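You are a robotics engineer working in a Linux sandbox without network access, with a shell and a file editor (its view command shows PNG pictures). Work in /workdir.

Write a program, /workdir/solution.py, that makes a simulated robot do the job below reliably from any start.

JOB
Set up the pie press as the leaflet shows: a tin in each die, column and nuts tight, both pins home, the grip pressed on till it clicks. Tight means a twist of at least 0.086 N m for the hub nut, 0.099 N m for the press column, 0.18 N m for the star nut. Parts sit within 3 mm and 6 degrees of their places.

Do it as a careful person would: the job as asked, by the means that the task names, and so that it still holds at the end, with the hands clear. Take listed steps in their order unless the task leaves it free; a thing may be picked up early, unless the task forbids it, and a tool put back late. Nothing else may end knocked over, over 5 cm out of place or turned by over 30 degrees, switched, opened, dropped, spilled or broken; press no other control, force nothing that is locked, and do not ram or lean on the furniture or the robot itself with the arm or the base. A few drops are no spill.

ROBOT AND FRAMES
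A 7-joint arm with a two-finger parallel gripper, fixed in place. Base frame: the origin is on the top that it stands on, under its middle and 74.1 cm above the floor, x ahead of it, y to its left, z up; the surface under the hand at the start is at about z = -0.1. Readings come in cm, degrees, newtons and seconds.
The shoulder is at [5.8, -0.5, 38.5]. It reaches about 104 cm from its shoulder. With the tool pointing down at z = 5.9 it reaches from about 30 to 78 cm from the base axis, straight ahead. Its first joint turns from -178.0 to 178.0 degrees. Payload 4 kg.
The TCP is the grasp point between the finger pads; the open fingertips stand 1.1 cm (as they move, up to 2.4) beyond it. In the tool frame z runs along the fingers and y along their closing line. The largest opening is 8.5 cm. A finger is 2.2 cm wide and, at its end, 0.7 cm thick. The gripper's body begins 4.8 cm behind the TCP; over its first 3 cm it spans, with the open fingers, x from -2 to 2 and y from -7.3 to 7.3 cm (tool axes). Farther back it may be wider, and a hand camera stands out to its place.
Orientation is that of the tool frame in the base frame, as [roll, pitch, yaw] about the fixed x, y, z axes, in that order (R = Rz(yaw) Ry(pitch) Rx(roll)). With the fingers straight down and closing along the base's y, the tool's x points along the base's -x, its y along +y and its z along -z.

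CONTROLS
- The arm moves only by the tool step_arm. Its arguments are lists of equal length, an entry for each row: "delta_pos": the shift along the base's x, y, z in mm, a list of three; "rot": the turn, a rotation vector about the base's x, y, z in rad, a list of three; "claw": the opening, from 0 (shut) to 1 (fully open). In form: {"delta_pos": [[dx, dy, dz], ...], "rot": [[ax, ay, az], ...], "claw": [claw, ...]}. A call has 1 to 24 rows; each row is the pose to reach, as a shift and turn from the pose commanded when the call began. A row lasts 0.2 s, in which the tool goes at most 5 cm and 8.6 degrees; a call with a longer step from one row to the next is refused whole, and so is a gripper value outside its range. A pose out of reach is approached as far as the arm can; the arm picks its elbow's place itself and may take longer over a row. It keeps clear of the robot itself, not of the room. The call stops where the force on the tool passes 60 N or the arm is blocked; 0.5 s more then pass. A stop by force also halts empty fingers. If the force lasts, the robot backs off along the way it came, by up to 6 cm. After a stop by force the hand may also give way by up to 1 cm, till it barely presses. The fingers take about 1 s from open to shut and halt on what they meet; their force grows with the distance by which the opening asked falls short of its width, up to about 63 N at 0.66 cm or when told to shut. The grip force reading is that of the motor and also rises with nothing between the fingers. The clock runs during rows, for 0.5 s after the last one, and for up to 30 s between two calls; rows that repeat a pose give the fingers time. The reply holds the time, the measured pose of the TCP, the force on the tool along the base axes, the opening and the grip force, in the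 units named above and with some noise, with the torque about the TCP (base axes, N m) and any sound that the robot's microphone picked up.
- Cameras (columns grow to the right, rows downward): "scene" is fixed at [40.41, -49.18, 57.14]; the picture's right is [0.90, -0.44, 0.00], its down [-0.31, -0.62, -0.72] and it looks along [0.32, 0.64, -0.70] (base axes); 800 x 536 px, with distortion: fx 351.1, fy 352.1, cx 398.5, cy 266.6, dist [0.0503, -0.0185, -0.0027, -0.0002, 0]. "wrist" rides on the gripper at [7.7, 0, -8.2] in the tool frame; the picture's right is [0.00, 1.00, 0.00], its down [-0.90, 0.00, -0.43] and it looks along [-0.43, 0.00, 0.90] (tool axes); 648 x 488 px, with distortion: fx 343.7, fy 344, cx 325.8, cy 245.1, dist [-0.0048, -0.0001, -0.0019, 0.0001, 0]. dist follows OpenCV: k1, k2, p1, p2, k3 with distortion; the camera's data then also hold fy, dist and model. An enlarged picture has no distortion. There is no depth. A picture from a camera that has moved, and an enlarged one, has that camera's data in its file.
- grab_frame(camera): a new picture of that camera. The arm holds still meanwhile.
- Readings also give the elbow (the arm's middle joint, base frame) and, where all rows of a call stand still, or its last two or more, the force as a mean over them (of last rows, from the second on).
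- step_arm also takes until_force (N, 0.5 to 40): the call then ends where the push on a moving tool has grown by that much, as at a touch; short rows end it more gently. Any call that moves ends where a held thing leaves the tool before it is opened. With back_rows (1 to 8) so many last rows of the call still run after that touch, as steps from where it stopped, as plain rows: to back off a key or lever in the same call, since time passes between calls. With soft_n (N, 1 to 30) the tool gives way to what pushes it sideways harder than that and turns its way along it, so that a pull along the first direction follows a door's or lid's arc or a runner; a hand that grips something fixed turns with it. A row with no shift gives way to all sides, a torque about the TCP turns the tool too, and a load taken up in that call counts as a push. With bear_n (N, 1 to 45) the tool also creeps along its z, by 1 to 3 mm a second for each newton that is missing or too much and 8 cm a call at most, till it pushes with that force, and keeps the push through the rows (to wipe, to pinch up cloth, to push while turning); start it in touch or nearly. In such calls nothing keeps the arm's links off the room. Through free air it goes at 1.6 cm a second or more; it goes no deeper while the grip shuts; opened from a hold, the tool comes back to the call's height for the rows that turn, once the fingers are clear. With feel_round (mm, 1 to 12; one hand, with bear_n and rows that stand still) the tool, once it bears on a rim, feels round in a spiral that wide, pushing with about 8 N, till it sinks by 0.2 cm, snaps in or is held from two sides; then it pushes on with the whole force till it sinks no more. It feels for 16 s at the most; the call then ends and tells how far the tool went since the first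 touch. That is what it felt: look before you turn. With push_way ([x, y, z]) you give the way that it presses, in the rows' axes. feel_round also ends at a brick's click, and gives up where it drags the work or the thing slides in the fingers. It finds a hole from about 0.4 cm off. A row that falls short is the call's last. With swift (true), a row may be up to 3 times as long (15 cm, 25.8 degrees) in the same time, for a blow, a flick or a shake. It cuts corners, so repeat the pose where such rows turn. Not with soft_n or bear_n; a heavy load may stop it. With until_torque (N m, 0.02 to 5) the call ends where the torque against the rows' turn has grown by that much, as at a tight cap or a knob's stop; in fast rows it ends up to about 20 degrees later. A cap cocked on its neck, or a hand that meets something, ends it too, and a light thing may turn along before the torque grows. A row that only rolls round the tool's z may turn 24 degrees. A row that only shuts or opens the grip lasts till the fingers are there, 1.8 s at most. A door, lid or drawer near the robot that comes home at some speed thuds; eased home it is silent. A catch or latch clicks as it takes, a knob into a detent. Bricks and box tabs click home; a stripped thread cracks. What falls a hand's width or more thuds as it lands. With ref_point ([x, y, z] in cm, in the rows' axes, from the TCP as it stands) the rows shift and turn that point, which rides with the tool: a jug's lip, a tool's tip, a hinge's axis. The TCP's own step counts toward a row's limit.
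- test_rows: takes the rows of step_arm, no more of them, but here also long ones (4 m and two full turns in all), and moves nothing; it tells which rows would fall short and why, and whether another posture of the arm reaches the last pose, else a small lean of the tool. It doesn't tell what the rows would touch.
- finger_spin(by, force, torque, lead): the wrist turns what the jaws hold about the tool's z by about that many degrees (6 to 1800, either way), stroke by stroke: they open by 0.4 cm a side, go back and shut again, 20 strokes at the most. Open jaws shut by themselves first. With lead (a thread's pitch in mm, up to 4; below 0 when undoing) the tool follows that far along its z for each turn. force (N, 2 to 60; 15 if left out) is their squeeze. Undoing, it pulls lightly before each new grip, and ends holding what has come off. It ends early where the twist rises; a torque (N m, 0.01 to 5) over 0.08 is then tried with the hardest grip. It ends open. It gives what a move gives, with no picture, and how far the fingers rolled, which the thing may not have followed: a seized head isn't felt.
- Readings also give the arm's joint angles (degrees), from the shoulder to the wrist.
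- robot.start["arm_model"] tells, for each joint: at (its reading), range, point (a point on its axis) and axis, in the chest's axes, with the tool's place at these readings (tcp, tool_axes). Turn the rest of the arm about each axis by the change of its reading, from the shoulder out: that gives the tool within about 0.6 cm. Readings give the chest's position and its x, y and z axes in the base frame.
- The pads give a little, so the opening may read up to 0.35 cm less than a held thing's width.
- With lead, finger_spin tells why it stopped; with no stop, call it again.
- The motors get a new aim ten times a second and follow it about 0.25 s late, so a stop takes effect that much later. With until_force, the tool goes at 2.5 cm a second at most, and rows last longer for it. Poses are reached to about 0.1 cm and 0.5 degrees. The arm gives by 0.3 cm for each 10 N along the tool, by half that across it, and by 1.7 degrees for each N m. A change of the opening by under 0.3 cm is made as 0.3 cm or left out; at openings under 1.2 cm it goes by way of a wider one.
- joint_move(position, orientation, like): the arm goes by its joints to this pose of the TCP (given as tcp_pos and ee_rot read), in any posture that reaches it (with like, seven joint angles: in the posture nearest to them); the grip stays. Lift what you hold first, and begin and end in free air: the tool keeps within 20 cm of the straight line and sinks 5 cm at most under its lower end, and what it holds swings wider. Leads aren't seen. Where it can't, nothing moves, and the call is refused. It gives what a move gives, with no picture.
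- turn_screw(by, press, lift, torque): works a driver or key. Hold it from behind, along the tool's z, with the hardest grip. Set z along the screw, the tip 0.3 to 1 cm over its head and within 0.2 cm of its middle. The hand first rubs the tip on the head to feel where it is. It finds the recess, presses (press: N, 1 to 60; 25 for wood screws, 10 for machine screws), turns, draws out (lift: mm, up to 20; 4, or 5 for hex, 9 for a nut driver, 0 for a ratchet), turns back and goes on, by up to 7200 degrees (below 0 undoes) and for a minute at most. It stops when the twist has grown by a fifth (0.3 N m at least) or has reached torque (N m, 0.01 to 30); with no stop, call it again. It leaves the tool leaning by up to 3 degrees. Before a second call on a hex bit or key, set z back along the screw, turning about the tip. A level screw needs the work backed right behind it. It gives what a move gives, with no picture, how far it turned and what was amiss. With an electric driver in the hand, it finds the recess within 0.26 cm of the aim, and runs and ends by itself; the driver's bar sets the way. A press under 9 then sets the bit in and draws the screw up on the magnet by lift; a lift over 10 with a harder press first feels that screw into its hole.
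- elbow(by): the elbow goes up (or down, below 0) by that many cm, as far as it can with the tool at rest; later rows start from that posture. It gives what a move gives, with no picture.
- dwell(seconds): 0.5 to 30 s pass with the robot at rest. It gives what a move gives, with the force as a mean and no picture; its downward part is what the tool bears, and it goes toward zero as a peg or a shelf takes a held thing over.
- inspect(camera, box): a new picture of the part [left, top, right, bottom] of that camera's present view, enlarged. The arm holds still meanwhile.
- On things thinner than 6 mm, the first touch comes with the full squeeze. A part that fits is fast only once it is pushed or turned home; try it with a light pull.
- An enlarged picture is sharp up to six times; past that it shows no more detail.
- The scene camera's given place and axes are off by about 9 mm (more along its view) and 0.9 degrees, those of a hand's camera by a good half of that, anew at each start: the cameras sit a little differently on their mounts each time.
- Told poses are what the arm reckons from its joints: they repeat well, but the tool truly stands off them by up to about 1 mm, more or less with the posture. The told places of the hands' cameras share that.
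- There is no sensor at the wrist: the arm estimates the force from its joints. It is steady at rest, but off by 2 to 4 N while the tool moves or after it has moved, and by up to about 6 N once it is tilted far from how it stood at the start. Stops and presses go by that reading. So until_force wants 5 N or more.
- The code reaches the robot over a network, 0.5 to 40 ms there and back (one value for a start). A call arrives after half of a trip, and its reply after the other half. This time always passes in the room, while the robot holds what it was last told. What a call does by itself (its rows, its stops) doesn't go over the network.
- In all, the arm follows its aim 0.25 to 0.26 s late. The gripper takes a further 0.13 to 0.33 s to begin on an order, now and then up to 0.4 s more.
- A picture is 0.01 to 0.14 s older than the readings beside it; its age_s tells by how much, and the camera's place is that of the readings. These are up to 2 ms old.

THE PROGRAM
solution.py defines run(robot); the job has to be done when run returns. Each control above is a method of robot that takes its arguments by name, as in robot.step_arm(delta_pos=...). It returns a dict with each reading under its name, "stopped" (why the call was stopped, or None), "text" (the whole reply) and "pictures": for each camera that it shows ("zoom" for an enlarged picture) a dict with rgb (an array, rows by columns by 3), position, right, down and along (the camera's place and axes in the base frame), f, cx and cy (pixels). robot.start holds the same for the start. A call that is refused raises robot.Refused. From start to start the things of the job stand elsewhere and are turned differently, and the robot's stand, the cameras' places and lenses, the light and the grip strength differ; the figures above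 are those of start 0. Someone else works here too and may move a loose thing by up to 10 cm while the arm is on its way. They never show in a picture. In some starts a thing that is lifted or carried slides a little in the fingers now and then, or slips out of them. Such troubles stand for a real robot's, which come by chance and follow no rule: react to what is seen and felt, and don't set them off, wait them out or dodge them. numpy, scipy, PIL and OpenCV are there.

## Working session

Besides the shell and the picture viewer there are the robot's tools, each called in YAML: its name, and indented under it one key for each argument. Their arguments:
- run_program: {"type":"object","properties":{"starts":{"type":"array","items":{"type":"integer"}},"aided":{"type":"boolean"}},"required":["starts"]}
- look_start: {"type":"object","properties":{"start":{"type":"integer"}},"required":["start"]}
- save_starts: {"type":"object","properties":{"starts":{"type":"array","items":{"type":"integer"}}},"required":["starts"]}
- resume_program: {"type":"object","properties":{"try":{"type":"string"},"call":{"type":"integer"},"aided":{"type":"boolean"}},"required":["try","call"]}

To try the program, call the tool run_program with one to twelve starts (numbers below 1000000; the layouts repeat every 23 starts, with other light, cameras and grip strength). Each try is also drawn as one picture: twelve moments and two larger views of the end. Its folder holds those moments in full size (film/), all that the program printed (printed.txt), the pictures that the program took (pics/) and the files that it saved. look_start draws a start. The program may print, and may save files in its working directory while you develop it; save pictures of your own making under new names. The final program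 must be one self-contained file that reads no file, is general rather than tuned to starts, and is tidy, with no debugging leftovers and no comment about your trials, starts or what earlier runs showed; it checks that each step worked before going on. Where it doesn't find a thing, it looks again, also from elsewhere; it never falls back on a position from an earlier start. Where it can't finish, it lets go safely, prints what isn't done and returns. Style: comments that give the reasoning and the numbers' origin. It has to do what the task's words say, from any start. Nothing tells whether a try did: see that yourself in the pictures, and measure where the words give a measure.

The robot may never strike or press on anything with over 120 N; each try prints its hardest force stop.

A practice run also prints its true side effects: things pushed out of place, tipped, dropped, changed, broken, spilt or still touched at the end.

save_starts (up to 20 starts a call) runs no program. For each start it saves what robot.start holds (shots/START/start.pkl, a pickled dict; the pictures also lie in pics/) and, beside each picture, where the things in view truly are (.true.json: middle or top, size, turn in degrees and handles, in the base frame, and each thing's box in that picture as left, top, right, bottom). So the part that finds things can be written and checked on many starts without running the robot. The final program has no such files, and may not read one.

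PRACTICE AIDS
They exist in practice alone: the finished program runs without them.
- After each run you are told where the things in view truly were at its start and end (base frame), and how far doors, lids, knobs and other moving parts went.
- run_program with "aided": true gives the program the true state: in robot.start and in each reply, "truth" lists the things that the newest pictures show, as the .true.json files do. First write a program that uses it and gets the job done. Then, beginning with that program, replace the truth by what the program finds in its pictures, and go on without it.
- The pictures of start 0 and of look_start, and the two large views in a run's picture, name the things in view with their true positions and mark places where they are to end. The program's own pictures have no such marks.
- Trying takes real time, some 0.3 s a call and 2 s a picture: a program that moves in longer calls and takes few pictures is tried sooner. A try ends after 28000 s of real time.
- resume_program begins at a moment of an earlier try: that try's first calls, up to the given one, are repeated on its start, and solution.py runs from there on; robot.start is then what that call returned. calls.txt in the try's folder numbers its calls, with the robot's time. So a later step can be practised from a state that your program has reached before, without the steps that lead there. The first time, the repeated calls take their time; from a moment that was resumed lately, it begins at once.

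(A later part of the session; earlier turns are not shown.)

```bash
cd /workdir && cat src/80_job.py
```

```text
# ---------------------------------------------------------------------------
# Handling a part.
# ---------------------------------------------------------------------------

TOUCH = 8.0         # N: clear of the force reading's noise, and well under the 20 that slide the press
NEARLY = 0.25       # a part this near the end of its way has gone in; the job allows 0.3

# Sideways offsets to try when a part stops at a hole's mouth. The chamfers guide it in from
# about 0.1 cm off, so neighbouring tries lie about that far apart.
AROUND = [0 * X] * 2 + [apply(turn(angle * Z), radius * X) for radius, count in ((0.12, 6), (0.24, 10))
                        for angle in np.arange(count) * 360 / count]
ACROSS = [offset * X for offset in (0, -0.05, 0.05, 0, -0.1, 0.1, -0.05, 0.05, -0.15, 0.15, -0.1, 0.1, -0.2, 0.2)]


class Fitter(Bench):
    """Picks parts up, pushes them into their places and lets them go."""

    def pick(self, part, goal, straight=False):
        """Takes a part so that it can be left at the goal. Returns the goal, turned to suit the hold."""
        for _ in range(4):
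            plan = self.room(part).best_hold(part, goal, straight)
            if plan is None:
                self.restand(part)
            elif self.take(part, *plan[:2]):
                return plan[2]
        raise Trouble(f"the {part.name} can't be taken as it lies")

    def take(self, part, hold, tool):
        """Pinches and lifts a part. If it is not where it was, finds it instead and returns False."""
        arm = self.arm
        near = part.cloud[np.hypot(*(part.cloud - hold.point)[:, :2].T) < 3]
        clear = fingertip(hold.width) - apply(inv(tool), near)[:, 2].min()      # fingertips just off the part
        expected = part.pose
        arm.open_to(hold.width + TAKING_GAP)
        self.travel(expected @ tool @ shift(-(clear + 2) * Z))
        if shoulder_load(arm.pose, part.mass) > 0.95 and arm.reply["elbow"][2] > SHOULDER[2] + 5:
            # With the elbow out to the side, the joint along the upper arm bears part of the load.
            arm.call("elbow", by=SHOULDER[2] - arm.reply["elbow"][2])
            arm.glide(expected @ tool @ shift(-(clear + 2) * Z))
        if not self.sight(part):
            self.search(part)
        if abs(part.points() - part.points(expected)).max() > 1.0:
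            return False
        arm.glide(part.pose @ tool @ shift(-(clear + 0.3) * Z))
        arm.move(part.pose @ tool, pace=0.4, until_force=1.5 * TOUCH)
        if norm(place(arm.pose) - place(part.pose @ tool)) > NEARLY:
            raise Trouble(f"the fingers met something on the way to the {part.name}")
        arm.open_to(hold.width - part.squeeze)
        grasp = inv(arm.pose) @ part.pose
        self.held, self.hold = part, hold
        self.grasp = shift(-apply(grasp, hold.point)[1] * Y) @ grasp
        self.check_grip()
        self.lift()
        return True

    def lift(self):
        """Raises the held part off its peg. At full stretch the arm may lack the strength; then it
        draws the part toward itself as it rises."""
        height = self.arm.pose[2, 3]
        self.arm.slide(3.2 * Z, pace=1.0)
        self.check_grip()
        if self.arm.pose[2, 3] < height + 2 and shoulder_load(self.arm.pose, self.held.mass) > 0.95:
            self.arm.slide(6 * unit((SHOULDER - place(self.arm.pose)) * (X + Y)), pace=0.5, until_force=2 * TOUCH)
        self.look_in_hand()

    def look_in_hand(self):
        """Measures how the part sits in the fingers, where it may have slid."""
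        self.check_grip()
        pose, frame = self.arm.pose @ self.grasp, self.arm.pose.copy()
        frame[:3, 3] = apply(pose, self.hold.point)
        found = self.measure(self.held, pose, frame, GRIPPED, SLIPPED)
        if found is None:
            raise Trouble(f"the {self.held.name} does not show in the fingers")
        self.grasp = inv(self.arm.pose) @ found

    def bring(self, pose):
        """Carries the held part to a pose, and sees how it is held there."""
        self.travel(pose @ inv(self.grasp))
        self.look_in_hand()

    def short_of(self, goal):
        return apply(inv(goal), place(self.arm.pose @ self.grasp))[2]

    def push(self, goal, force=TOUCH):
        """Moves the held part to a pose, or as far as it goes with a force. A stop takes a quarter
        of a second, so the rows are as short as one call allows, down to 1.5 mm."""
        tool = goal @ inv(self.grasp)
        self.arm.move(tool, pace=max(0.15, norm(place(tool) - place(self.arm.aim)) / 23), until_force=force)
        self.check_grip()

    def insert(self, goal, depth, beyond=0.3, offsets=AROUND):
        """Pushes the held part `depth` along the goal's -z, aiming `beyond` the goal so that it
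        seats. If it stops short, it is drawn back and tried a little to the side. Returns the goal
        as it was reached."""
        for offset in offsets:
            aim = goal @ shift(offset)
            self.arm.glide(aim @ shift((depth + 0.25) * Z) @ inv(self.grasp), pace=1.5)
            self.push(aim @ shift(-beyond * Z))
            self.look_in_hand()
            if self.short_of(aim) < NEARLY:
                return aim
            self.arm.slide(max(0.3, depth + 0.25 - self.short_of(aim)) * goal[:3, 2], pace=1.0)
        raise Trouble(f"the {self.held.name} does not go in")

    def release(self, pose):
        """Leaves the held part, which should come to rest at the pose, and backs off far enough to see it."""
        self.held.pose, self.held = pose, None
        self.arm.open_to(max(self.arm.width, self.hold.width + LEAVING_GAP))
        self.arm.glide(self.arm.aim @ shift(-(self.hold.bite + 4.5) * Z), pace=1.5)

    def set_down(self, pose):
        """Sets the held part down from above, outside the press."""
        self.travel(shift(3 * Z) @ pose @ inv(self.grasp))
        self.push(shift(-0.1 * Z) @ pose)
        self.release(pose)

    def restand(self, part):
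        """Stands a part upright on a free spot in easy reach, where it can be taken afresh."""
        room = self.room(part)
        spots = [self.board @ shift(x, y, BOARD) for x in range(-32, 33, 4) for y in range(-10, 11, 4)]
        spots = [spot for spot in spots if 38 < norm((place(spot) - SHOULDER)[:2]) < 74
                 and room.gaps(shift(Z) @ spot, [part.box], 1.0).min() > 0.9]
        for spot in sorted(spots, key=lambda spot: norm(place(spot) - part.middle()))[:6]:
            plan = room.best_hold(part, spot)
            if plan:
                if self.take(part, *plan[:2]):
                    self.set_down(plan[2])
                return
        raise Trouble(f"the fingers can't get at the {part.name}")

    def let_go(self):
        """Frees the hand after trouble: a held part goes back to where it was taken from."""
        if self.held:
            self.set_down(self.held.pose)
        elif self.hold:
            self.arm.open_to(max(self.arm.width, self.hold.width + LEAVING_GAP))
            self.arm.move(self.arm.aim @ shift(-6 * Z), pace=1.5)


# ---------------------------------------------------------------------------
# The leaflet's steps. Seats are given in the press frame; their heights are
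# the sums of the sizes of the parts beneath.
# ---------------------------------------------------------------------------

ON_STUD = shift(COLUMN_Y * Y)
# Dies are taken from near to far. The farthest needs a flat hand, so it gets the side toward the robot.
STATIONS = [shift(DIE_RING * way) for way in (Y, -X, -Y, X)]


class Assembly(Fitter):

    def steps(self):
        """Each part in the leaflet's order, with what fits it. The twists asked are about twice the
        job's, since the wrist's torque is only an estimate; the leads are those of M10 and M8."""
        yield "column", partial(self.screw_on, seat=ON_STUD, stud=1.42, lead=1.5, torque=0.2, guides=["plate"])
        # The column's top and the plate keep the fingers from taking sleeve and washer all the way.
        yield "sleeve", partial(self.put, seat=ON_STUD @ shift(0.8 * Z), depth=13.8, guides=["column"], drop=1.9)
        yield "washer", partial(self.put, seat=np.eye(4), depth=5.06, guides=["spindle"], drop=0.5)
        yield "turntable", partial(self.put, seat=shift(0.3 * Z), depth=4.76, guides=["plate"])
        yield "hub nut", partial(self.screw_on, seat=shift(3.87 * Z), stud=1.2, lead=1.25, torque=0.18,
                                 guides=["spindle", "turntable"])
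        yield "index pin", self.fit_index_pin
        for k, station in enumerate(STATIONS, 1):
            yield f"die {k}", partial(self.put, seat=station @ shift(0.5 * Z), depth=0.8, guides=["turntable"])
        for k, station in enumerate(STATIONS, 1):
            yield f"tin {k}", partial(self.put, seat=station @ shift(1.68 * Z), depth=1.5, drop=0.02)
        yield "punch", partial(self.put, seat=STATIONS[0] @ shift(1.76 * Z), depth=2.1, drop=0.02)
        yield "head", partial(self.put, seat=ON_STUD @ shift(7.0 * Z), depth=7.6)
        yield "lever", self.fit_lever
        yield "star nut", partial(self.screw_on, seat=ON_STUD @ shift(13.4 * Z), stud=1.2, lead=1.25, torque=0.32,
                                  guides=["column"])
        yield "pivot pin", self.fit_pivot_pin
        yield "grip", self.fit_grip

    def mount(self, name, fit):
        """Fits a part; after trouble it frees the hand, looks the press over and tries again."""
        for tries_left in reversed(range(5)):
            try:
                fit(self.bodies[name])
                self.fixed_to_press.append(name)
                return
            except Trouble as trouble:
                if not tries_left:
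                    raise
                print(f"Trying the {name} again: {trouble}.")
            with suppress(Trouble):
                self.let_go()
            if self.held:
                raise Trouble(f"the {name} can't be put down")
            self.find_press_again()

    def offer(self, goal, depth, guides):
        """Brings the held part to 2.5 cm before its hole. The arm's error changes with its posture,
        so the guides, the bodies round the hole, are measured from there. Returns the goal corrected."""
        self.bring(goal @ shift((depth + 2.5) * Z))
        if not guides:
            return goal
        mouth = apply(goal, depth * Z)
        view = self.eye.look_at([mouth], max(3.0, self.held.box.high[0] + 0.5))
        terms = [(view, body.shape, self.screens(body, mouth), lambda x, body=body: (view.pose, shift(x) @ body.pose))
                 for body in map(self.bodies.get, guides)]
        return shift(fit_edges(terms, np.zeros(3), (0.08, 0.08, 0.03), (0.08, 0.04, 0.02))) @ goal

    def confirm(self, part, likely=SEATED):
        """Checks in a picture that a part sits at the pose where it was left."""
        seat = part.pose
        if not self.sight(part, likely):
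            raise Trouble(f"the {part.name} does not show in its place")
        if norm(part.middle() - part.middle(seat)) > NEARLY or norm(swing(seat[:3, 2], part.pose[:3, 2])) > 5:
            raise Trouble(f"the {part.name} sits askew")

    def put(self, part, seat, depth, guides=(), drop=0.0):
        """Lowers a part over or into others; with a `drop`, it is let go that far above its seat."""
        goal = self.pick(part, self.press @ seat @ shift(drop * Z))
        goal = self.offer(goal, depth - drop, guides)
        self.insert(goal, depth - drop, beyond=0.0 if drop else 0.3)
        self.release(goal @ shift(-drop * Z))
        self.confirm(part)

    def screw_on(self, part, seat, stud, lead, torque, guides):
        """Sets a part on a stud of that length and turns it till it is tight."""
        thread = 0.68       # how far above its seat a part rests on the thread's start
        goal = self.pick(part, self.press @ seat @ shift(thread * Z), straight=True)
        goal = self.offer(goal, stud - thread, guides)
        # The fingers turn about the tool's z; a part off that axis would wrench at the stud.
        if norm(place(self.grasp)[:2]) > 0.2 or norm(swing(-Z, self.grasp[:3, 2])) > 2.5:
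            raise Trouble(f"the {part.name} has slid off the middle of the fingers")
        self.insert(goal, stud - thread)
        for _ in range(5):      # a call gives two to three turns, and the threads are six long
            reply = self.arm.call("finger_spin", by=1800, lead=lead, torque=torque)
            if reply["stopped"]:
                break
        self.release(goal @ shift(-thread * Z))
        try:
            self.confirm(part, SEATED._replace(turns=grid((0, 0, part.repeat / 2), 3), spread=SEATED.spread[:5] + (30,)))
        finally:
            self.arm.unwind()
        if "torque asked" not in (reply["stopped"] or ""):
            raise Trouble(f"the {part.name} did not come tight ({reply['stopped']})")

    def fit_index_pin(self, pin):
        """The pin goes through the turntable into the plate. If the turntable has turned, the pin
        is first put into it alone and draws it round."""
        goal = self.pick(pin, self.press @ shift(BUSH - 1.1 * Z))
        turntable = self.bodies["turntable"]
        self.bring(goal @ shift(4.9 * Z))
        self.sight(turntable, Leeway((0.03, 0.03, 0, 0, 0, 20), (0, 0, 0), 0.2, grid((0, 0, 45), 2)))
        offset = min((apply(turntable.pose @ turn(90 * k * Z), BUSH) - place(goal) for k in range(4)), key=norm)
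        offset[2] = 0
        if norm(offset) > 0.12:
            self.insert(shift(offset) @ goal @ shift(1.5 * Z), 0.9, beyond=0.0)
            self.push(goal @ shift(1.5 * Z))
            self.arm.slide(2 * Z, pace=1.0)
            turntable.pose = self.press @ shift(0.3 * Z)
        goal = self.offer(goal, 2.4, ["turntable"])
        self.insert(goal, 2.4)
        self.release(goal)
        self.confirm(pin)

    def fit_lever(self, lever):
        """The slot is hardly wider than the lever. The lever goes in 0.3 cm clear of the slot's back,
        so that only the sideways fit matters, and is then slid back till the cross holes meet."""
        goal = self.pick(lever, self.bodies["head"].pose @ shift(PIVOT - 0.05 * Z))
        ahead = self.offer(goal @ shift(-0.3 * Y), 1.65, [])
        self.push(self.insert(ahead, 1.65, beyond=-0.1, offsets=ACROSS) @ shift(0, 0.3, 0.05))
        self.release(goal)
        self.confirm(lever)
        if abs(apply(inv(goal), place(lever.pose))[1]) > 0.15:      # what the pin's point can still draw in
            raise Trouble("the lever's hole is not in line with the head's")

    def fit_pivot_pin(self, pin):
        goal = self.pick(pin, self.bodies["head"].pose @ shift(PIVOT + (1.09 - 3.2) * X) @ Z_TO_X)
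        goal = self.offer(goal, 3.2, ["head"])
        self.insert(goal, 3.2, beyond=0.15)
        self.release(goal)
        self.confirm(pin, SEATED._replace(spread=(0.08, 0.08, 0.05, 2, 2, 2)))

    def fit_grip(self, grip):
        """The lever has side play, so its tang is measured first. The grip is pushed harder only
        once it is on the tang, and is let go only after the click."""
        lever = self.bodies["lever"]
        self.arm.open_to(4.0)
        self.travel(self.eye.viewpoint(lever.middle(), 17, heading(self.press[:3, 1]), 0))
        if not self.sight(lever, SEATED._replace(turns=grid((0, 0, 4), 2))):
            raise Trouble("the lever does not show in its place")
        goal = self.pick(grip, level(lever.pose) @ shift(-5.2 * Y) @ Z_TO_FRONT)
        goal = self.offer(goal, 2.4, ["lever"])
        self.arm.sounds = ""
        reached = self.insert(goal @ shift(1.2 * Z), 1.2, beyond=0.0) @ shift(-1.2 * Z)
        for force in (12, 18, 26, 36, 48):
            # The arm gives by 0.15 cm for each 10 N, so the aim has to lie that much deeper.
            self.push(reached @ shift(-(0.1 + 0.015 * force) * Z), force)
            if self.arm.sounds:
                self.release(goal)
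                self.confirm(grip, SEATED._replace(spread=(0.15, 0.15, 0.1, 1, 1, 2)))
                return
        self.arm.slide(4 * goal[:3, 2], pace=0.5)
        raise Trouble("the grip did not click")


def run(robot):
    job = Assembly(robot)
    try:
        job.survey()
        for name, fit in job.steps():
            job.mount(name, fit)
        job.travel(REST)
        print("The pie press is set up.")
    except (Trouble, robot.Refused) as trouble:
        missing = [name for name, _ in job.steps() if name not in job.fixed_to_press]
        print(f"Stopped: {trouble}. Not fitted: {', '.join(missing) or 'nothing'}.")
        with suppress(Trouble, robot.Refused):
            job.let_go()
```

```bash
cd /workdir && cat dev/tail.py dev/b.sh dev/lib.py dev/ed.py dev/m.py dev/p1.py; ls runs | tail -20; nproc; df -h /workdir | tail -1
```

```text
# ======================= development tail (not part of the final program) =======================
import copy,pickle,time,functools,os,traceback
np.set_printoptions(precision=2,suppress=True,linewidth=250)
log=functools.partial(print,file=open('log.txt','w',buffering=1))
J=[None]; NP=[0]; T0=time.time(); DEPTH=[0]
def six(P): return np.r_[place(P),turn_between(np.eye(4),P)]
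def name_of(shape): return next((k.lower() for k,v in globals().items() if v is shape and k.isupper()),'?')
def dump(view,tag,items):
    NP[0]+=1; im=np.uint8(view.image)
    for (sh,P,oth),col in zip(items,[(255,0,255),(0,255,0),(0,255,255)]*9):
        p,n,w=view.outline(sh,P,oth,8)
        for q in view.pixels(apply(inv(view.pose)@P,p)): cv2.circle(im,(int(q[0]*8),int(q[1]*8)),9,col,-1,cv2.LINE_AA,3)
    v=copy.copy(view); v.image=cv2.imencode('.jpg',np.uint8(v.image),[cv2.IMWRITE_JPEG_QUALITY,97,cv2.IMWRITE_JPEG_SAMPLING_FACTOR,cv2.IMWRITE_JPEG_SAMPLING_FACTOR_444])[1]; v.smooth=v.maps=None; v.hand=(J[0].arm.width,v.hand[1])
    tag=f'{NP[0]:03d}_{tag.replace(" ","")}'
    pickle.dump((v.__dict__,[P for _,P,_ in items],state()),open(f'v{tag}.pkl','wb')); cv2.imwrite(f'o{tag}.jpg',im[...,::-1],[cv2.IMWRITE_JPEG_QUALITY,80])
    return NP[0]
def state():
    j=J[0]
    return dict(board=j.board,mount=j.eye.mount,on_tool=j.eye.on_tool,poses={n:b.pose for n,b in j.bodies.items()},fixed=list(j.fixed_to_press),held=j.held and j.held.name,grasp=j.grasp,tool=j.arm.pose)
def truth(part,pose):
    j=J[0]; c=part.middle(pose); key=part.name.rstrip(' 1234')
    t=[t for t in j.arm.robot.truth if t['name'].endswith(key)]
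    if not t: return ''
    t=min(t,key=lambda t:norm(t['centre']-c)); return f"T{(t['centre']-c)@j.board[:3,:3]} tilt {t['tilt']} yaw {t['yaw']}"
SKIP=('t','force','width','grasp_force','mean force','torque','text','truth','pictures','tcp_pos','ee_rot','elbow','chest position','chest axes','joint angles',"joints allow a turn about the tool's z of",'arm_model','stops so far')
class Spy:
    def __init__(s,robot):
        s.r=robot; s.start=robot.start; s.Refused=robot.Refused; s.last={}; s.n=FIRST; s.truth=[]; s.note(robot.start,'start',{})
    def note(s,r,name,k):
        odd={k:(v[:130] if isinstance(v,str) else v) for k,v in r.items() if v is not None and k not in SKIP and not k.startswith('stopped in') and 'times; it has' not in k}
        if 'until_force' in k and 'changed' in str(r['stopped']): odd.pop('stopped')
        if odd or name in('joint_move','elbow'): log('  !call',s.n,name,odd,r.get('joint angles'),r.get('elbow'))
        if r.get('pictures'): s.truth=r.get('truth',[])
        j=J[0]
        for t in r.get('truth',[]) if r.get('pictures') else []:
            old=s.last.setdefault(t['name'],[]); c=vec(*t['centre'])
            if j and j.bodies and old and min(norm(c-o) for o in old)>.4 and min(norm(c-(b.middle(j.arm.pose@j.grasp) if b is j.held else b.middle())) for b in j.bodies.values() if t['name'].endswith(b.name.rstrip(' 1234')) or b.name=='plate')>.4:
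                log('  !moved',s.n,t['name'],apply(inv(j.board),c),t['tilt'],t['yaw'])
            old.append(c)
    def __getattr__(s,name):
        def f(**k):
            r=getattr(s.r,name)(**k); s.n+=1; s.note(r,name,k); return r
        return f
def wrap_method(cls,name):
    def deco(g):
        f=getattr(cls,name); setattr(cls,name,lambda s,*a,**k:g(lambda:f(s,*a,**k),s,*a,**k))
    return deco
LOC=[]; _locate=locate
def locate(view,shape,pose,others,frame,leeway):
    P,q=_locate(view,shape,pose,others,frame,leeway); LOC.append((view,shape,P,others,q,six(inv(frame)@P@inv(pose)@frame))); del LOC[:-12]; return P,q
@wrap_method(Bench,'measure')
def _(f,s,part,pose,frame,likely,*a):
    del LOC[:]; P=f(); tag='h' if part is s.held else 's'
    n=dump(LOC[0][0],tag+part.name,[l[1:4] for l in LOC]+[(part.shape,pose,LOC[0][3])]*(P is None))
    wide=P is None or P is not LOC[0][2]
    log(f' {tag}{n}',part.name,[round(l[4],2) for l in LOC],LOC[0][5],*(['WIDE' if P is not None else 'NONE',LOC[-1][5]] if wide else []),truth(part,pose if P is None else P)); return P
@wrap_method(Bench,'survey')
def _(f,s):
    f(); log('survey',[round(l[4],2) for l in LOC],six(s.board),six(s.eye.mount))
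@wrap_method(Bench,'search')
def _(f,s,part):
    log('SEARCH',part.name,'call',s.arm.robot.n); del LOC[:]
    try: f()
    finally:
        for l in LOC: log('  cand',dump(l[0],'q'+part.name,[l[1:4]]),round(l[4],2),apply(inv(s.board),part.middle(l[2])),l[2][2,2].round(2),truth(part,l[2]))
@wrap_method(Bench,'guesses')
def _(f,s,view,part,*a):
    g=f(); dump(view,'g'+part.name,[(part.shape,P,[]) for P in g]); return g
@wrap_method(Bench,'find_press_again')
def _(f,s):
    f(); log('press again',round(LOC[-1][4],2),LOC[-1][5])
@wrap_method(Fitter,'take')
def _(f,s,part,hold,tool):
    l,t=lean_and_twist(part.pose@tool); log('take',part.name,'hold',part.holds.index(hold),'lean',round(norm(l)),'twist',round(t),'load',round(shoulder_load(part.pose@tool,part.mass),2),'call',s.arm.robot.n); return f()
@wrap_method(Fitter,'lift')
def _(f,s):
    r=s.arm.reply; log(' gripped',r['width'],r['grasp_force'],r['force'],np.int32(r['joint angles'])); f()
@wrap_method(Fitter,'push')
def _(f,s,goal,*a):
    f0=vec(*s.arm.reply['force']); out=f(); r=s.arm.reply; log(' push',*a,apply(inv(goal),place(s.arm.pose@s.grasp)),'STOP' if r['stopped'] else '','dF',(r['force']-f0)@goal[:3,:3],r['width'],r['grasp_force'],'call',s.arm.robot.n); return out
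@wrap_method(Assembly,'offer')
def _(f,s,goal,*a):
    g=f(); log(' offer',apply(inv(goal),place(g)),np.int32(s.arm.reply['joint angles'])); return g
@wrap_method(Fitter,'let_go')
def _(f,s):
    log('LET GO call',s.arm.robot.n); return f()
class Enough(Exception): pass
@wrap_method(Assembly,'mount')
def _(f,s,name,fit):
    if name in s.fixed_to_press: return
    f(); save(name)
    if name==UNTIL: raise Enough()
def save(tag):
    j=J[0]; j.arm.follow([j.arm.aim]); tag=tag.replace(' ','')
    log('=== state',tag,'call',j.arm.robot.n,'t',j.arm.reply['t'],'real',round(time.time()-T0))
    pickle.dump((state(),{c:dict(p,rgb=p['rgb'].shape) for c,p in j.arm.robot.start['pictures'].items()}),open(f'state_{tag}.pkl','wb'))
def restore(j,st):
    j.board,j.eye.mount,j.eye.on_tool,j.fixed_to_press=st['board'],st['mount'],st['on_tool'],list(st['fixed']); j.bodies=lay_out(j.board)
    for n,p in st['poses'].items():
        if n in j.bodies: j.bodies[n].pose=p
_print=print
def print(*a): _print(*a); log('PRINT',*a)
_run=run; _init=Bench.__init__
def __init(s,robot): _init(s,robot); J[0]=s
Bench.__init__=__init
def run(robot):
    robot=Spy(robot)
    if RESUME:
        st,pics=pickle.load(open(RESUME,'rb')); robot.start['pictures']={c:dict(p,rgb=np.zeros(p['rgb'],np.uint8)) for c,p in pics.items()}
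        Bench.survey=lambda s:(restore(s,st),globals().get('prepare',lambda j:0)(s))
    else:
        sv=Bench.survey; Bench.survey=lambda s:(sv(s),save('survey'),globals().get('prepare',lambda j:0)(s))
    try: _run(robot)
    except Enough: pass
    except Exception: log(traceback.format_exc()); raise
    log('END real',round(time.time()-T0))
#!/bin/bash
# b.sh [UNTIL] [RUN STATE] ; env X=extra python file.  Builds solution.py with the dev tail; prints the call to resume from.
cd /workdir; R=None; F=0
if [ -n "$2" ]; then d=$(ls -d runs/$2*|head -1); R="'/workdir/$d/state_$3.pkl'"; F=$(grep "=== state $3 " $d/log.txt | awk '{print $5}'); echo resume $d call $F; grep "=== state $3 " $d/log.txt; awk -v f=$F '$1>=f-1&&$1<=f+1' $d/calls.txt; fi
(cat src/*.py dev/tail.py; echo "RESUME=$R; FIRST=$F; UNTIL='${1:-end}'"; [ -n "$X" ] && cat $X) > solution.py
python3 -m py_compile solution.py
import glob,pickle,json,sys,os,time
os.chdir('/workdir/tmp')
exec(''.join(open(f).read() for f in sorted(glob.glob('/workdir/src/*.py'))))
np.set_printoptions(precision=2,suppress=True,linewidth=200)
def six(P): return np.r_[place(P),turn_between(np.eye(4),P)]
def press_of(k):
    t=json.load(open(f'/workdir/shots/{k}/pics/000_scene.true.json'))['things']
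    g={x['name']:vec(*x['centre']) for x in t}
    a,b=g['turntable'],g['press punch']; yaw=heading(b-a)-heading(vec(71.5,-1.5))
    return shift(b[0],b[1],b[2]-4.8-BOARD)@turn(yaw*Z)@shift(-39,-4,0)
class Fake:
    def __init__(s,k=1): s.start=pickle.load(open(f'/workdir/shots/{k}/start.pkl','rb'))
def job_of(k):
    j=Assembly(Fake(k)); j.board=press_of(k); j.bodies=lay_out(j.board); return j
def load_view(pattern):
    d,poses,st=pickle.load(open(sorted(glob.glob('/workdir/runs/'+pattern))[0],'rb'))
    v=View.__new__(View); v.__dict__=d; v.image=np.float32(cv2.imdecode(v.image,1)); v.smooth=cv2.GaussianBlur(v.image,(0,0),1.0); v.maps={}
    j=Assembly(Fake()); j.arm.width=v.hand[0]; j.arm.pose=j.arm.aim=st['tool']; v.hand=(hand_shape(v.hand[0]),v.hand[1])
    j.board,j.eye.mount,j.eye.on_tool,j.fixed_to_press=st['board'],st['mount'],st['on_tool'],list(st['fixed']); j.bodies=lay_out(j.board)
    for n,p in st['poses'].items():
        if n in j.bodies: j.bodies[n].pose=p
    j.held=j.bodies.get(st['held']); j.grasp=st['grasp']; j.eye.look_at=lambda *a:v
    return v,poses,j
def overlay(v,items):
    im=np.uint8(v.image)
    for (sh,P,oth),col in zip(items,[(255,0,255),(0,255,0),(0,255,255)]*9):
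        p,n,w=v.outline(sh,P,oth,5)
        for q in v.pixels(apply(inv(v.pose)@P,p)): cv2.circle(im,(int(q[0]*8),int(q[1]*8)),7,col,-1,cv2.LINE_AA,3)
    return im[...,::-1]
def sub(path,*pairs):
    path='/workdir/'+path; s=open(path).read()
    for old,new in zip(pairs[::2],pairs[1::2]):
        assert s.count(old)==1,(s.count(old),old); s=s.replace(old,new)
    open(path,'w').write(s)
def cut(path,a,b,new):
    path='/workdir/'+path; s=open(path).read(); i=s.index(a); k=s.index(b,i) if b else len(s); open(path,'w').write(s[:i]+new+s[k:])
import sys,cv2,numpy as np,glob
fs=[f for a in sys.argv[2:] for f in sorted(glob.glob(f'/workdir/runs/{sys.argv[1]}*/{a}*'))]
ims=[cv2.resize(cv2.imread(f),(648,488)) for f in fs]
for im,f in zip(ims,fs): cv2.putText(im,'/'.join(f.split('/')[3:]),(4,16),0,.55,(0,255,255),1,cv2.LINE_AA)
n=3 if len(ims)>4 or len(ims)==3 else min(2,len(ims))
while len(ims)%n: ims.append(ims[0]*0)
cv2.imwrite('/workdir/tmp/v.png',np.vstack([np.hstack(ims[i:i+n]) for i in range(0,len(ims),n)]))
exec(open('/workdir/dev/lib.py').read())
class Done(Exception): pass
for k in map(int,sys.argv[1:]):
    j=job_of(k); out=[]; t=time.time()
    mid=apply(j.press,(0,2.5,0)); out.append(str(np.round([reach_margin(j.eye.viewpoint(mid,36,bearing(mid)+y,l)) for y,l in((-45, 18), (-80, -15), (-160, 0), (-200, -25), (-270, 15), (-300, -5))],1)))
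    def pick(part,goal,straight=False):
        room=j.room(part); t0=time.time(); p=room.best_hold(part,goal,straight)
        if p:
            h,T,g=p; a,b=lean_and_twist(part.pose@T),lean_and_twist(g@T)
            out.append(f'{part.name}:h{part.holds.index(h)} l{norm(a[0]):.0f}/{norm(b[0]):.0f} t{a[1]:.0f}/{b[1]:.0f} c{room.cost(part.pose@T,(h.width,h.width+1.2),part.mass):.0f}/{room.cost(g@T,(h.width,h.width+.6),part.mass):.0f} {time.time()-t0:.0f}s,'); goal=g
        else: out.append(part.name+':NONE')
        part.pose=shift({'sleeve':-1.9,'washer':-.5,'column':-.68,'hub nut':-.68,'star nut':-.68}.get(part.name,0)*Z)@goal; raise Done()
    j.pick=pick; j.travel=lambda g:0; j.sight=lambda *a:True; j.arm.open_to=lambda w:0; j.arm.unwind=lambda:0
    for n,f in j.steps():
        try: f(j.bodies[n])
        except Done: pass
    print(k,round(time.time()-t),' '.join(out),flush=True)
013_start0
014_start0
015_start0
016_start0
017_start0
018_start0
019_start0
020_start1
020_start2
020_start4
020_start5
020_start6
020_start7
020_start8
020_start9
021_start2
022_start2
023_start2
024_start12
024_start7
2
/dev/vda        252G  2.6G   79G   4% /
```

```bash
cd /workdir && ls runs/024_start12 | head -30; sed -e 's/  */ /g' runs/024_start12/log.txt | cut -c1-220 | head -150
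```

```text
calls.txt
film
film.png
log.txt
o001_scolumn.jpg
o002_hcolumn.jpg
o003_hcolumn.jpg
o004_hcolumn.jpg
o005_scolumn.jpg
o006_ssleeve.jpg
o007_hsleeve.jpg
o008_hsleeve.jpg
o009_hsleeve.jpg
o010_ssleeve.jpg
o011_swasher.jpg
o012_hwasher.jpg
o013_hwasher.jpg
o014_hwasher.jpg
o015_swasher.jpg
o016_sturntable.jpg
o017_hturntable.jpg
o018_hturntable.jpg
o019_hturntable.jpg
o020_sturntable.jpg
o021_shubnut.jpg
o022_hhubnut.jpg
o023_hhubnut.jpg
o024_hhubnut.jpg
o025_shubnut.jpg
o026_sindexpin.jpg
 !call 2 joint_move {} [26.6, 28.7, 34.0, 79.2, -15.8, 76.8, 97.5] [24.59, 8.6, 75.21]
survey [0.91, 0.48, 0.92, 0.88, 0.9, 0.89, 0.86, 0.88] [ 64.28 -7.07 2.99 0. 0. 132.56] [ 0.1 0.78 -0.89 -0.69 0.22 0.17]
=== state survey call 17 t 37.5 real 26
take column hold 0 lean 0 twist 27 load 0.65 call 17
 s1 column [0.7, 0.75] [ 0.04 -0.02 0. 0. 0. -0. ] 
 gripped 2.2 32.0 [-0.9, 0.6, 0.8] [ 17 39 31 117 -36 33 62]
 h2 column [0.77, 0.77] [ 0.01 0.06 -0.02 0.22 0.1 -0. ] 
 h3 column [0.74, 0.75] [-0. 0.03 -0.03 -0. 0.1 0. ] 
 offer [ 0. -0.02 -0. ] [ 5 45 38 90 -31 55 55]
 push [-0.1 -0.03 0.32] STOP dF [-0.85 0.9 2.8 ] 2.2 31.6 call 31
 h4 column [0.74, 0.74] [ 0.04 -0.04 0.01 0.05 -0.34 -0. ] 
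 !call 33 finger_spin {'fingers rolled': 950.0, 'strokes': 6} [13.3, 54.9, 54.7, 91.5, -50.1, 61.0, -161.5] [39.99, 7.21, 62.22]
 !call 34 finger_spin {'stopped': 'the twist at the wrist rose to the torque asked for', 'fingers rolled': 476.0, 'strokes': 5} [-0.1, 47.0, 28.7, 90.8, -28.0, 49.7, -74.4] [36.98, -0.69, 66.9]
 s5 column [0.71, 0.7] [-0.04 -0. 0.02 -0.12 0.09 -4.91] 
 !call 39 joint_move {} [26.5, 28.5, 33.8, 79.5, -15.7, 76.6, 97.7] [24.5, 8.5, 75.3]
=== state column call 40 t 192.1 real 259
take sleeve hold 0 lean 0 twist 28 load 0.57 call 40
 s6 sleeve [0.79, 0.87] [ 0.08 -0. 0. 0. 0. 2.33] WIDE [ 0.04 -0.02 -0.05 -0.1 0.32 0.02] T[ 0.02 -0.07 0. ] tilt 0 yaw 133.0
 gripped 3.16 29.5 [0.3, 0.7, 2.2] [ 21 42 24 127 -52 20 80]
 h7 sleeve [0.71, 0.72] [-0. 0.02 -0.01 -0. -0.04 -0. ] T[ 0.03 -0.07 -0.01] tilt 0 yaw 133.0
 h8 sleeve [0.73, 0.73] [ 0.04 0.03 -0. -0.05 -0.05 -0. ] T[ 0.01 -0.1 0.02] tilt 0 yaw 113.0
 offer [-0.03 -0.04 0.02] [ 11 41 50 84 -32 69 55]
 push [-0.04 -0.04 -0.03] dF [0.48 0.12 1.8 ] 3.12 29.4 call 53
 h9 sleeve [0.71, 0.47] [-0.01 -0. 0.02 0.02 -0.43 0. ] T[ 0.04 -0.09 0.03] tilt 0 yaw 113.0
 s10 sleeve [0.89, 0.89] [ 0.04 -0.02 -0.02 -0.02 0.11 -0.01] T[-0.03 -0.01 0. ] tilt 0 yaw 118.0
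=== state sleeve call 58 t 218.8 real 292
take washer hold 0 lean 0 twist 31 load 0.91 call 58
 s11 washer [0.93, 0.93] [ 0.07 -0. 0. 0. 0. 0. ] T[-0. 0. -0.02] tilt 0 yaw 133.0
 gripped 3.83 16.8 [1.6, -0.5, 1.5] [ -8 81 41 34 -43 73 44]
 h12 washer [0.82, 0.84] [ 0.01 0.03 0.01 0. -0.03 -0. ] T[-0.02 0.01 -0.07] tilt 0 yaw 132.0
 h13 washer [0.83, 0.79] [-0.05 0.01 -0. -0.01 -0.05 -0. ] T[-0. -0.07 -0.06] tilt 0 yaw 142.0
 offer [-0.05 0.01 0. ] [ 13 59 41 75 -41 59 57]
 push [-0.04 -0.02 -0.04] dF [-0.16 1.52 1.5 ] 3.83 16.8 call 71
 h14 washer [0.9, 0.9] [ 0.02 0. 0.01 0. -0.09 -0. ] T[-0.01 -0.03 -0.02] tilt 0 yaw 142.0
 s15 washer [0.93, 0.94] [ 0.05 0. 0.02 -0.02 0.04 0. ] T[-0.02 -0.03 0.01] tilt 0 yaw 139.0
=== state washer call 76 t 244.8 real 326
take turntable hold 0 lean 55 twist -3 load 0.99 call 76
 !call 79 elbow {} [-53.9, 90.8, -65.1, 82.9, -28.1, -49.3, 85.9] [30.13, -34.5, 38.49]
 s16 turntable [0.92, 0.93] [ 0.01 -0. 0. 0. 0. 0.06] T[-0.03 -0.08 0.01] tilt 0 yaw 133.0
 gripped 2.76 25.5 [-0.6, -0.7, 0.1] [-50 94 -64 72 -29 -42 89]
 h17 turntable [0.77, 0.91] [-0.01 0.1 0.04 -0.55 0.35 0.72] WIDE [ 0.03 0.06 0.08 -1.3 -0.03 0.87] T[-0.03 0. -0.02] tilt 1 yaw 131.0
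 h18 turntable [0.91, 0.91] [ 0.03 -0.01 -0.03 -0.05 0.04 0.05] T[-0. -0.06 -0.03] tilt 0 yaw 132.0
 offer [ 0.01 -0. -0. ] [-33 81 -63 123 -34 -93 53]
 push [-0.05 -0.02 0.34] STOP dF [-0.39 0.76 3.6 ] 2.76 31.4 call 91
 h19 turntable [0.92, 0.92] [ 0.01 -0.01 -0.01 -0.07 -0.36 0.01] T[-0. -0.1 0.01] tilt 0 yaw 133.0
 s20 turntable [0.94, 0.94] [ 0.06 -0.01 0.03 -0.04 0.02 -0.08] T[ 0.02 -0.1 0.03] tilt 0 yaw 132.0
=== state turntable call 96 t 285.1 real 381
take hub nut hold 0 lean 0 twist 37 load 0.88 call 96
 s21 hub nut [0.61, 0.61] [ 0.08 -0.03 0. 0. 0. 0.01] 
 gripped 2.92 28.3 [0.1, 0.4, 2.1] [-18 73 15 48 -16 60 44]
 h22 hub nut [0.63, 0.64] [-0.01 0.06 0.01 0.01 0.14 -0. ] 
 h23 hub nut [0.63, 0.62] [-0. -0.05 0. -0.01 -0. 0. ] 
 offer [-0. -0.03 0.03] [ 0 53 14 74 -14 53 39]
 push [-0.02 0.01 0.43] STOP dF [0.66 0.13 2.6 ] 2.92 28.3 call 109
 h24 hub nut [0.63, 0.63] [ 0.06 0.02 0.02 -0.01 0.16 0. ] 
 !call 111 finger_spin {'fingers rolled': 940.0, 'strokes': 6} [14.2, 62.6, 44.2, 75.7, -46.2, 60.1, -159.9] [42.6, 8.49, 57.5]
 !call 112 finger_spin {'fingers rolled': 720.0, 'strokes': 5} [14.3, 62.4, 43.8, 76.2, -46.0, 59.2, -160.0] [42.51, 8.6, 57.6]
 !call 113 finger_spin {'stopped': 'the twist at the wrist rose to the torque asked for', 'fingers rolled': 502.0, 'strokes': 5} [5.4, 57.9, 25.2, 76.3, -28.9, 51.5, -87.8] [41.69, 2.79, 60.6]
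 s25 hub nut [0.64, 0.65] [-0.02 -0.01 -0. -0.01 -0.01 -3.36] 
 !call 118 joint_move {} [26.7, 28.6, 34.4, 79.3, -16.1, 76.8, 97.8] [24.61, 8.61, 75.2]
=== state hubnut call 119 t 505.4 real 793
take index pin hold 0 lean 0 twist 32 load 0.81 call 119
 s26 index pin [0.92, 0.92] [0.07 0. 0. 0. 0. 0. ] T[-0.07 -0.03 -0.04] tilt 0 yaw 133.0
 gripped 1.6 28.1 [2.1, -0.3, 0.8] [ 27 64 34 73 -39 54 56]
 h27 index pin [0.8, 0.8] [ 0.02 0.03 0. 0.03 0.03 -0. ] T[-0.03 0.01 -0.02] tilt 0 yaw 133.0
 h28 index pin [0.81, 0.81] [ 0.01 0.02 0. 0.02 -0.02 -0. ] T[ 0.03 -0.02 -0.04] tilt 0 yaw 133.0
 s29 turntable [0.91, 0.93] [ 0.05 0.02 0. 0. -0. -0.05] T[ 0.03 -0.05 0.03] tilt 0 yaw 132.0
 push [-0.02 -0.03 0.02] dF [ 0.13 0.29 -2.1 ] 1.6 28.5 call 132
 h30 index pin [0.77, 0.77] [-0.02 -0.01 -0. 0. 0.05 -0. ] T[ 0.05 -0.04 -0.01] tilt 0 yaw 133.0
 push [-0.01 -0.03 0.03] dF [-0.69 -0.31 0.9 ] 1.6 29.1 call 134
 h31 index pin [0.78, 0.78] [ 0.02 -0.01 -0. 0.02 0.04 -0. ] T[ 0. 0.04 -0.05] tilt 0 yaw 132.0
 offer [-0.02 -0.03 -0.06] [ 18 58 36 75 -36 58 66]
 push [-0.08 -0.03 0.3 ] dF [0.2 0.36 7.1 ] 1.6 28.6 call 140
 h32 index pin [0.72, 0.78] [ 0.01 0.02 0. -0.01 0.01 0. ] WIDE [-0.11 0.03 0.15 -0.47 -1.44 -0. ] T[ 0.05 -0.16 0.12] tilt 0 yaw 133.0
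 s33 index pin [0.92, 0.94] [ 0.03 -0.08 0.01 0. 0.01 -0. ] T[-0. -0.07 0.06] tilt 0 yaw 132.0
=== state indexpin call 145 t 537.5 real 833
take die 1 hold 0 lean 10 twist 135 load 0.93 call 145
 s34 die 1 [0.79, 0.81] [ 0.04 0.05 0. 0. 0. -2.26] T[-0.06 -0.01 0.01] tilt 0 yaw 133.0
 gripped 5.88 32.0 [-1.1, 1.5, 2.7] [ -3 79 22 33 -16 62 133]
 h35 die 1 [0.76, 0.77] [-0.07 0.01 0.02 0.02 0.31 -0. ] T[ 0.02 -0.04 -0.04] tilt 0 yaw 132.0
 h36 die 1 [0.79, 0.8] [ 0.02 0.02 -0.01 0.01 -0.37 -0. ] T[-0.05 -0.03 0.01] tilt 0 yaw 45.0
 offer [ 0.02 -0.04 0.06] [ 11 62 39 73 -31 63 61]
 push [ 0.01 -0.04 0.15] dF [-0.77 -0.25 2. ] 5.88 32.0 call 159
 h37 die 1 [0.84, 0.85] [-0. 0. 0.03 0.01 0.11 -0. ] T[ 0.04 -0.06 -0.03] tilt 0 yaw 45.0
 s38 die 1 [0.77, 0.85] [ 0.1 0.03 -0.08 0.09 -0.16 0.76] WIDE [ 0.01 -0.02 -0.2 0.16 -0.11 -0.03] T[ 0.02 -0.07 0. ] tilt 0 yaw 45.0
=== state die1 call 164 t 569.3 real 873
take die 2 hold 0 lean 25 twist 2 load 0.95 call 164
 s39 die 2 [0.8, 0.83] [ 0.04 -0.02 0. 0. 0. -0.01] T[-0.04 -0.05 0.01] tilt 0 yaw 133.0
 gripped 5.6 31.6 [0.9, -1.5, 0.2] [ 0 81 40 39 -53 45 23]
 h40 die 2 [0.78, 0.81] [ 0.13 0.03 0.02 -0.07 0.31 -0.03] T[ 0.01 -0.09 -0.07] tilt 1 yaw 136.0
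 h41 die 2 [0.84, 0.88] [ 0. 0.01 -0. -0.07 0.01 -0.03] T[ 0.01 -0.1 -0.06] tilt 1 yaw 96.0
 offer [-0.06 -0.02 -0. ] [ 27 64 52 90 -57 31 -3]
 push [ 0.01 -0.08 0.24] dF [-0.78 2.64 5. ] 5.6 31.2 call 177
 h42 die 2 [0.86, 0.89] [ 0.01 -0. 0.01 -0.07 0.08 -0.03] T[-0.03 -0.04 -0.07] tilt 0 yaw 96.0
 s43 die 2 [0.84, 0.85] [ 0.06 0.01 -0.01 0.05 -0.01 -0. ] T[-0.06 -0.06 -0.13] tilt 1 yaw 96.0
=== state die2 call 182 t 599.0 real 914
take die 3 hold 0 lean 40 twist 6 load 0.98 call 182
 s44 die 3 [0.82, 0.86] [ 0.05 -0.04 0. 0. 0. 0. ] T[-0.01 -0.08 0.01] tilt 0 yaw 133.0
 gripped 5.64 26.7 [-1.5, 0.2, 1.2] [ -7 85 30 34 -58 28 36]
 h45 die 3 [0.83, 0.84] [ 0.08 0.04 -0.01 -0.04 0.21 -0.03] T[-0.03 -0.02 -0.04] tilt 1 yaw 136.0
 h46 die 3 [0.83, 0.84] [ 0.05 0.04 0.04 -0.05 -0.09 -0.04] T[-0.03 -0.02 -0.03] tilt 0 yaw 66.0
 offer [-0.04 -0.04 0.03] [ 46 86 76 72 -44 57 -67]
 push [ 0.02 -0.06 0.19] dF [ 0.51 -1.42 3. ] 5.64 25.9 call 196
 h47 die 3 [0.77, 0.85] [ 0. -0.01 0.02 -0.05 0.34 -0.04] WIDE [ 0.03 -0.01 0.02 -0.37 -0.09 -0.31] T[-0.03 -0.05 -0.06] tilt 0 yaw 66.0
 s48 die 3 [0.85, 0.87] [ 0.07 0.01 -0.02 0.06 0.02 0.01] T[-0.06 -0.02 -0.15] tilt 0 yaw 66.0
=== state die3 call 201 t 629.9 real 964
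take die 4 hold 0 lean 60 twist -1 load 1.01 call 201
 s49 die 4 [0.76, 0.82] [ 0.02 -0.01 0. 0. 0. 1.97] T[ 0.03 -0.05 0.01] tilt 0 yaw 133.0
 gripped 5.68 27.0 [-0.5, 0.2, 2.5] [-16 96 -1 21 -12 3 14]
 h50 die 4 [0.81, 0.82] [-0.01 0.07 0.03 -0. -0.44 -0. ] T[-0.03 -0.13 -0.04] tilt 0 yaw 132.0
 h51 die 4 [0.81, 0.82] [ 0.03 -0.03 0. 0.01 -0.1 0.03] T[-0.03 -0.13 -0.01] tilt 0 yaw 130.0
 offer [-0.05 0. -0. ] [ 0 69 -13 131 -24 -83 3]
 push [-0.02 -0.02 0.18] dF [ 1.67 -0.99 2.3 ] 5.68 27.3 call 214
 h52 die 4 [0.87, 0.88] [0.01 0.01 0.03 0.01 0.18 0.01] T[-0.02 -0.08 -0.02] tilt 1 yaw 130.0
 s53 die 4 [0.8, 0.83] [ 0.03 -0.03 -0.05 0.03 0.18 1.13] T[-0.03 -0.12 -0.09] tilt 0 yaw 130.0
=== state die4 call 219 t 659.8 real 1007
take tin 1 hold 0 lean 0 twist 25 load 0.78 call 219
 s54 tin 1 [0.78, 0.91] [ 0.09 -0.01 0. 0. 0. 0.09] WIDE [ 0.09 -0. 0.02 -0.29 0.49 -0.31] T[-0.03 -0.04 -0.04] tilt 0 yaw 133.0
 gripped 5.08 18.8 [1.8, 0.5, 2.4] [ 39 65 40 81 -48 52 57]
 h55 tin 1 [0.91, 0.91] [-0.06 0.04 0. -0.02 -0.06 -0. ] T[-0.02 -0.02 -0.04] tilt 0 yaw 133.0
 h56 tin 1 [0.86, 0.86] [ 0.05 0.03 0.02 -0.04 0.08 -0. ] T[ 0.07 -0.01 -0.05] tilt 1 yaw 93.0
 offer [0. 0. 0.] [ 15 59 51 84 -50 60 49]
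 push [-0.04 -0.01 -0.04] dF [ 0.1 -0.1 -0.1] 5.08 18.5 call 231
 h57 tin 1 [0.86, 0.86] [-0.04 -0.03 -0.03 -0.03 -0.21 -0. ] T[-0. -0.04 -0.06] tilt 1 yaw 93.0
 s58 tin 1 [0.83, 0.48] [ 0.01 0.01 0.04 -0.03 0.17 -0. ] T[ 0.01 0.01 -0.09] tilt 0 yaw 93.0
=== state tin1 call 236 t 686.5 real 1037
take tin 2 hold 0 lean 0 twist 26 load 0.75 call 236
 s59 tin 2 [0.69, 0.91] [ 0.08 -0.04 0. 0. 0. 0.33] WIDE [ 0.1 -0.01 0.06 -0.37 0.37 -0.3 ] T[-0.03 -0.02 -0.08] tilt 0 yaw 133.0
 gripped 5.01 18.4 [0.3, 0.1, 1.3] [ 47 61 37 88 -47 46 60]
 h60 tin 2 [0.91, 0.91] [-0.04 0.01 0. 0.02 -0.1 0. ] T[ 0.01 -0.01 -0.08] tilt 0 yaw 132.0
 h61 tin 2 [0.86, 0.86] [ 0.05 0.03 0.01 -0.04 -0.06 -0. ] T[ 0.02 -0.01 -0.08] tilt 1 yaw 83.0
 offer [0. 0. 0.] [ 10 66 50 64 -49 69 39]
 push [ 0.04 -0.02 -0.01] dF [-1.41 0.72 0.4 ] 5.01 19.0 call 248
 h62 tin 2 [0.87, 0.87] [-0. 0.02 0. -0.03 -0.05 -0. ] T[-0.01 -0.05 -0.06] tilt 1 yaw 82.0
 s63 tin 2 [0.82, 0.85] [-0.01 -0.01 0.02 -0.02 0.14 -0. ] T[ 0.06 -0.02 -0.08] tilt 0 yaw 82.0
=== state tin2 call 253 t 711.5 real 1066
take tin 3 hold 0 lean 0 twist 26 load 0.73 call 253
 s64 tin 3 [0.74, 0.9] [ 0.1 -0.02 0. 0. 0. 0.13] WIDE [ 0.11 -0.01 0.04 -0.46 0.28 0.02] T[ 0.03 -0.05 -0.06] tilt 0 yaw 133.0
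 gripped 4.84 30.2 [0.2, 0.7, 1.9] [ 57 60 35 92 -46 43 62]
 h65 tin 3 [0.88, 0.88] [ 0.02 0.03 0.02 0.02 -0.07 -0. ] T[-0.01 0.02 -0.01] tilt 0 yaw 133.0
 h66 tin 3 [0.84, 0.84] [ 0. 0.01 0. -0.01 -0.07 -0. ] T[ 0.01 0.02 -0.07] tilt 0 yaw 103.0
 offer [0. 0. 0.] [ 16 64 45 65 -43 66 60]
 push [ 0. -0.01 -0.05] dF [-0.28 1.5 -0.2 ] 4.84 30.7 call 265
 h67 tin 3 [0.86, 0.86] [ 0. -0.02 0. 0.01 -0.07 -0. ] T[-0.03 -0.02 -0.02] tilt 0 yaw 103.0
 s68 tin 3 [0.8, 0.5] [ 0.03 0.01 0.01 -0.07 0.11 0. ] T[-0.01 -0.01 -0.06] tilt 0 yaw 103.0
=== state tin3 call 270 t 736.9 real 1092
take tin 4 hold 0 lean 0 twist 28 load 0.65 call 270
 s69 tin 4 [0.75, 0.9] [ 0.07 -0.04 0. 0. 0. 1.65] WIDE [ 0.08 -0.03 0.03 -0.38 0.33 -0.27] T[ 0.01 -0.01 -0.06] tilt 0 yaw 133.0
 gripped 4.84 30.7 [0.2, 0.8, 1.1] [ 55 53 31 110 -52 31 74]
 !call 277 step_arm {'stopped': 'stopped in row 3: the held thing left the tool; the commanded pose is now the measured one'} [57.3, 51.8, 33.6, 110.2, -49.9, 34.5, 71.8] [24.6, 27.73, 64.2]
```

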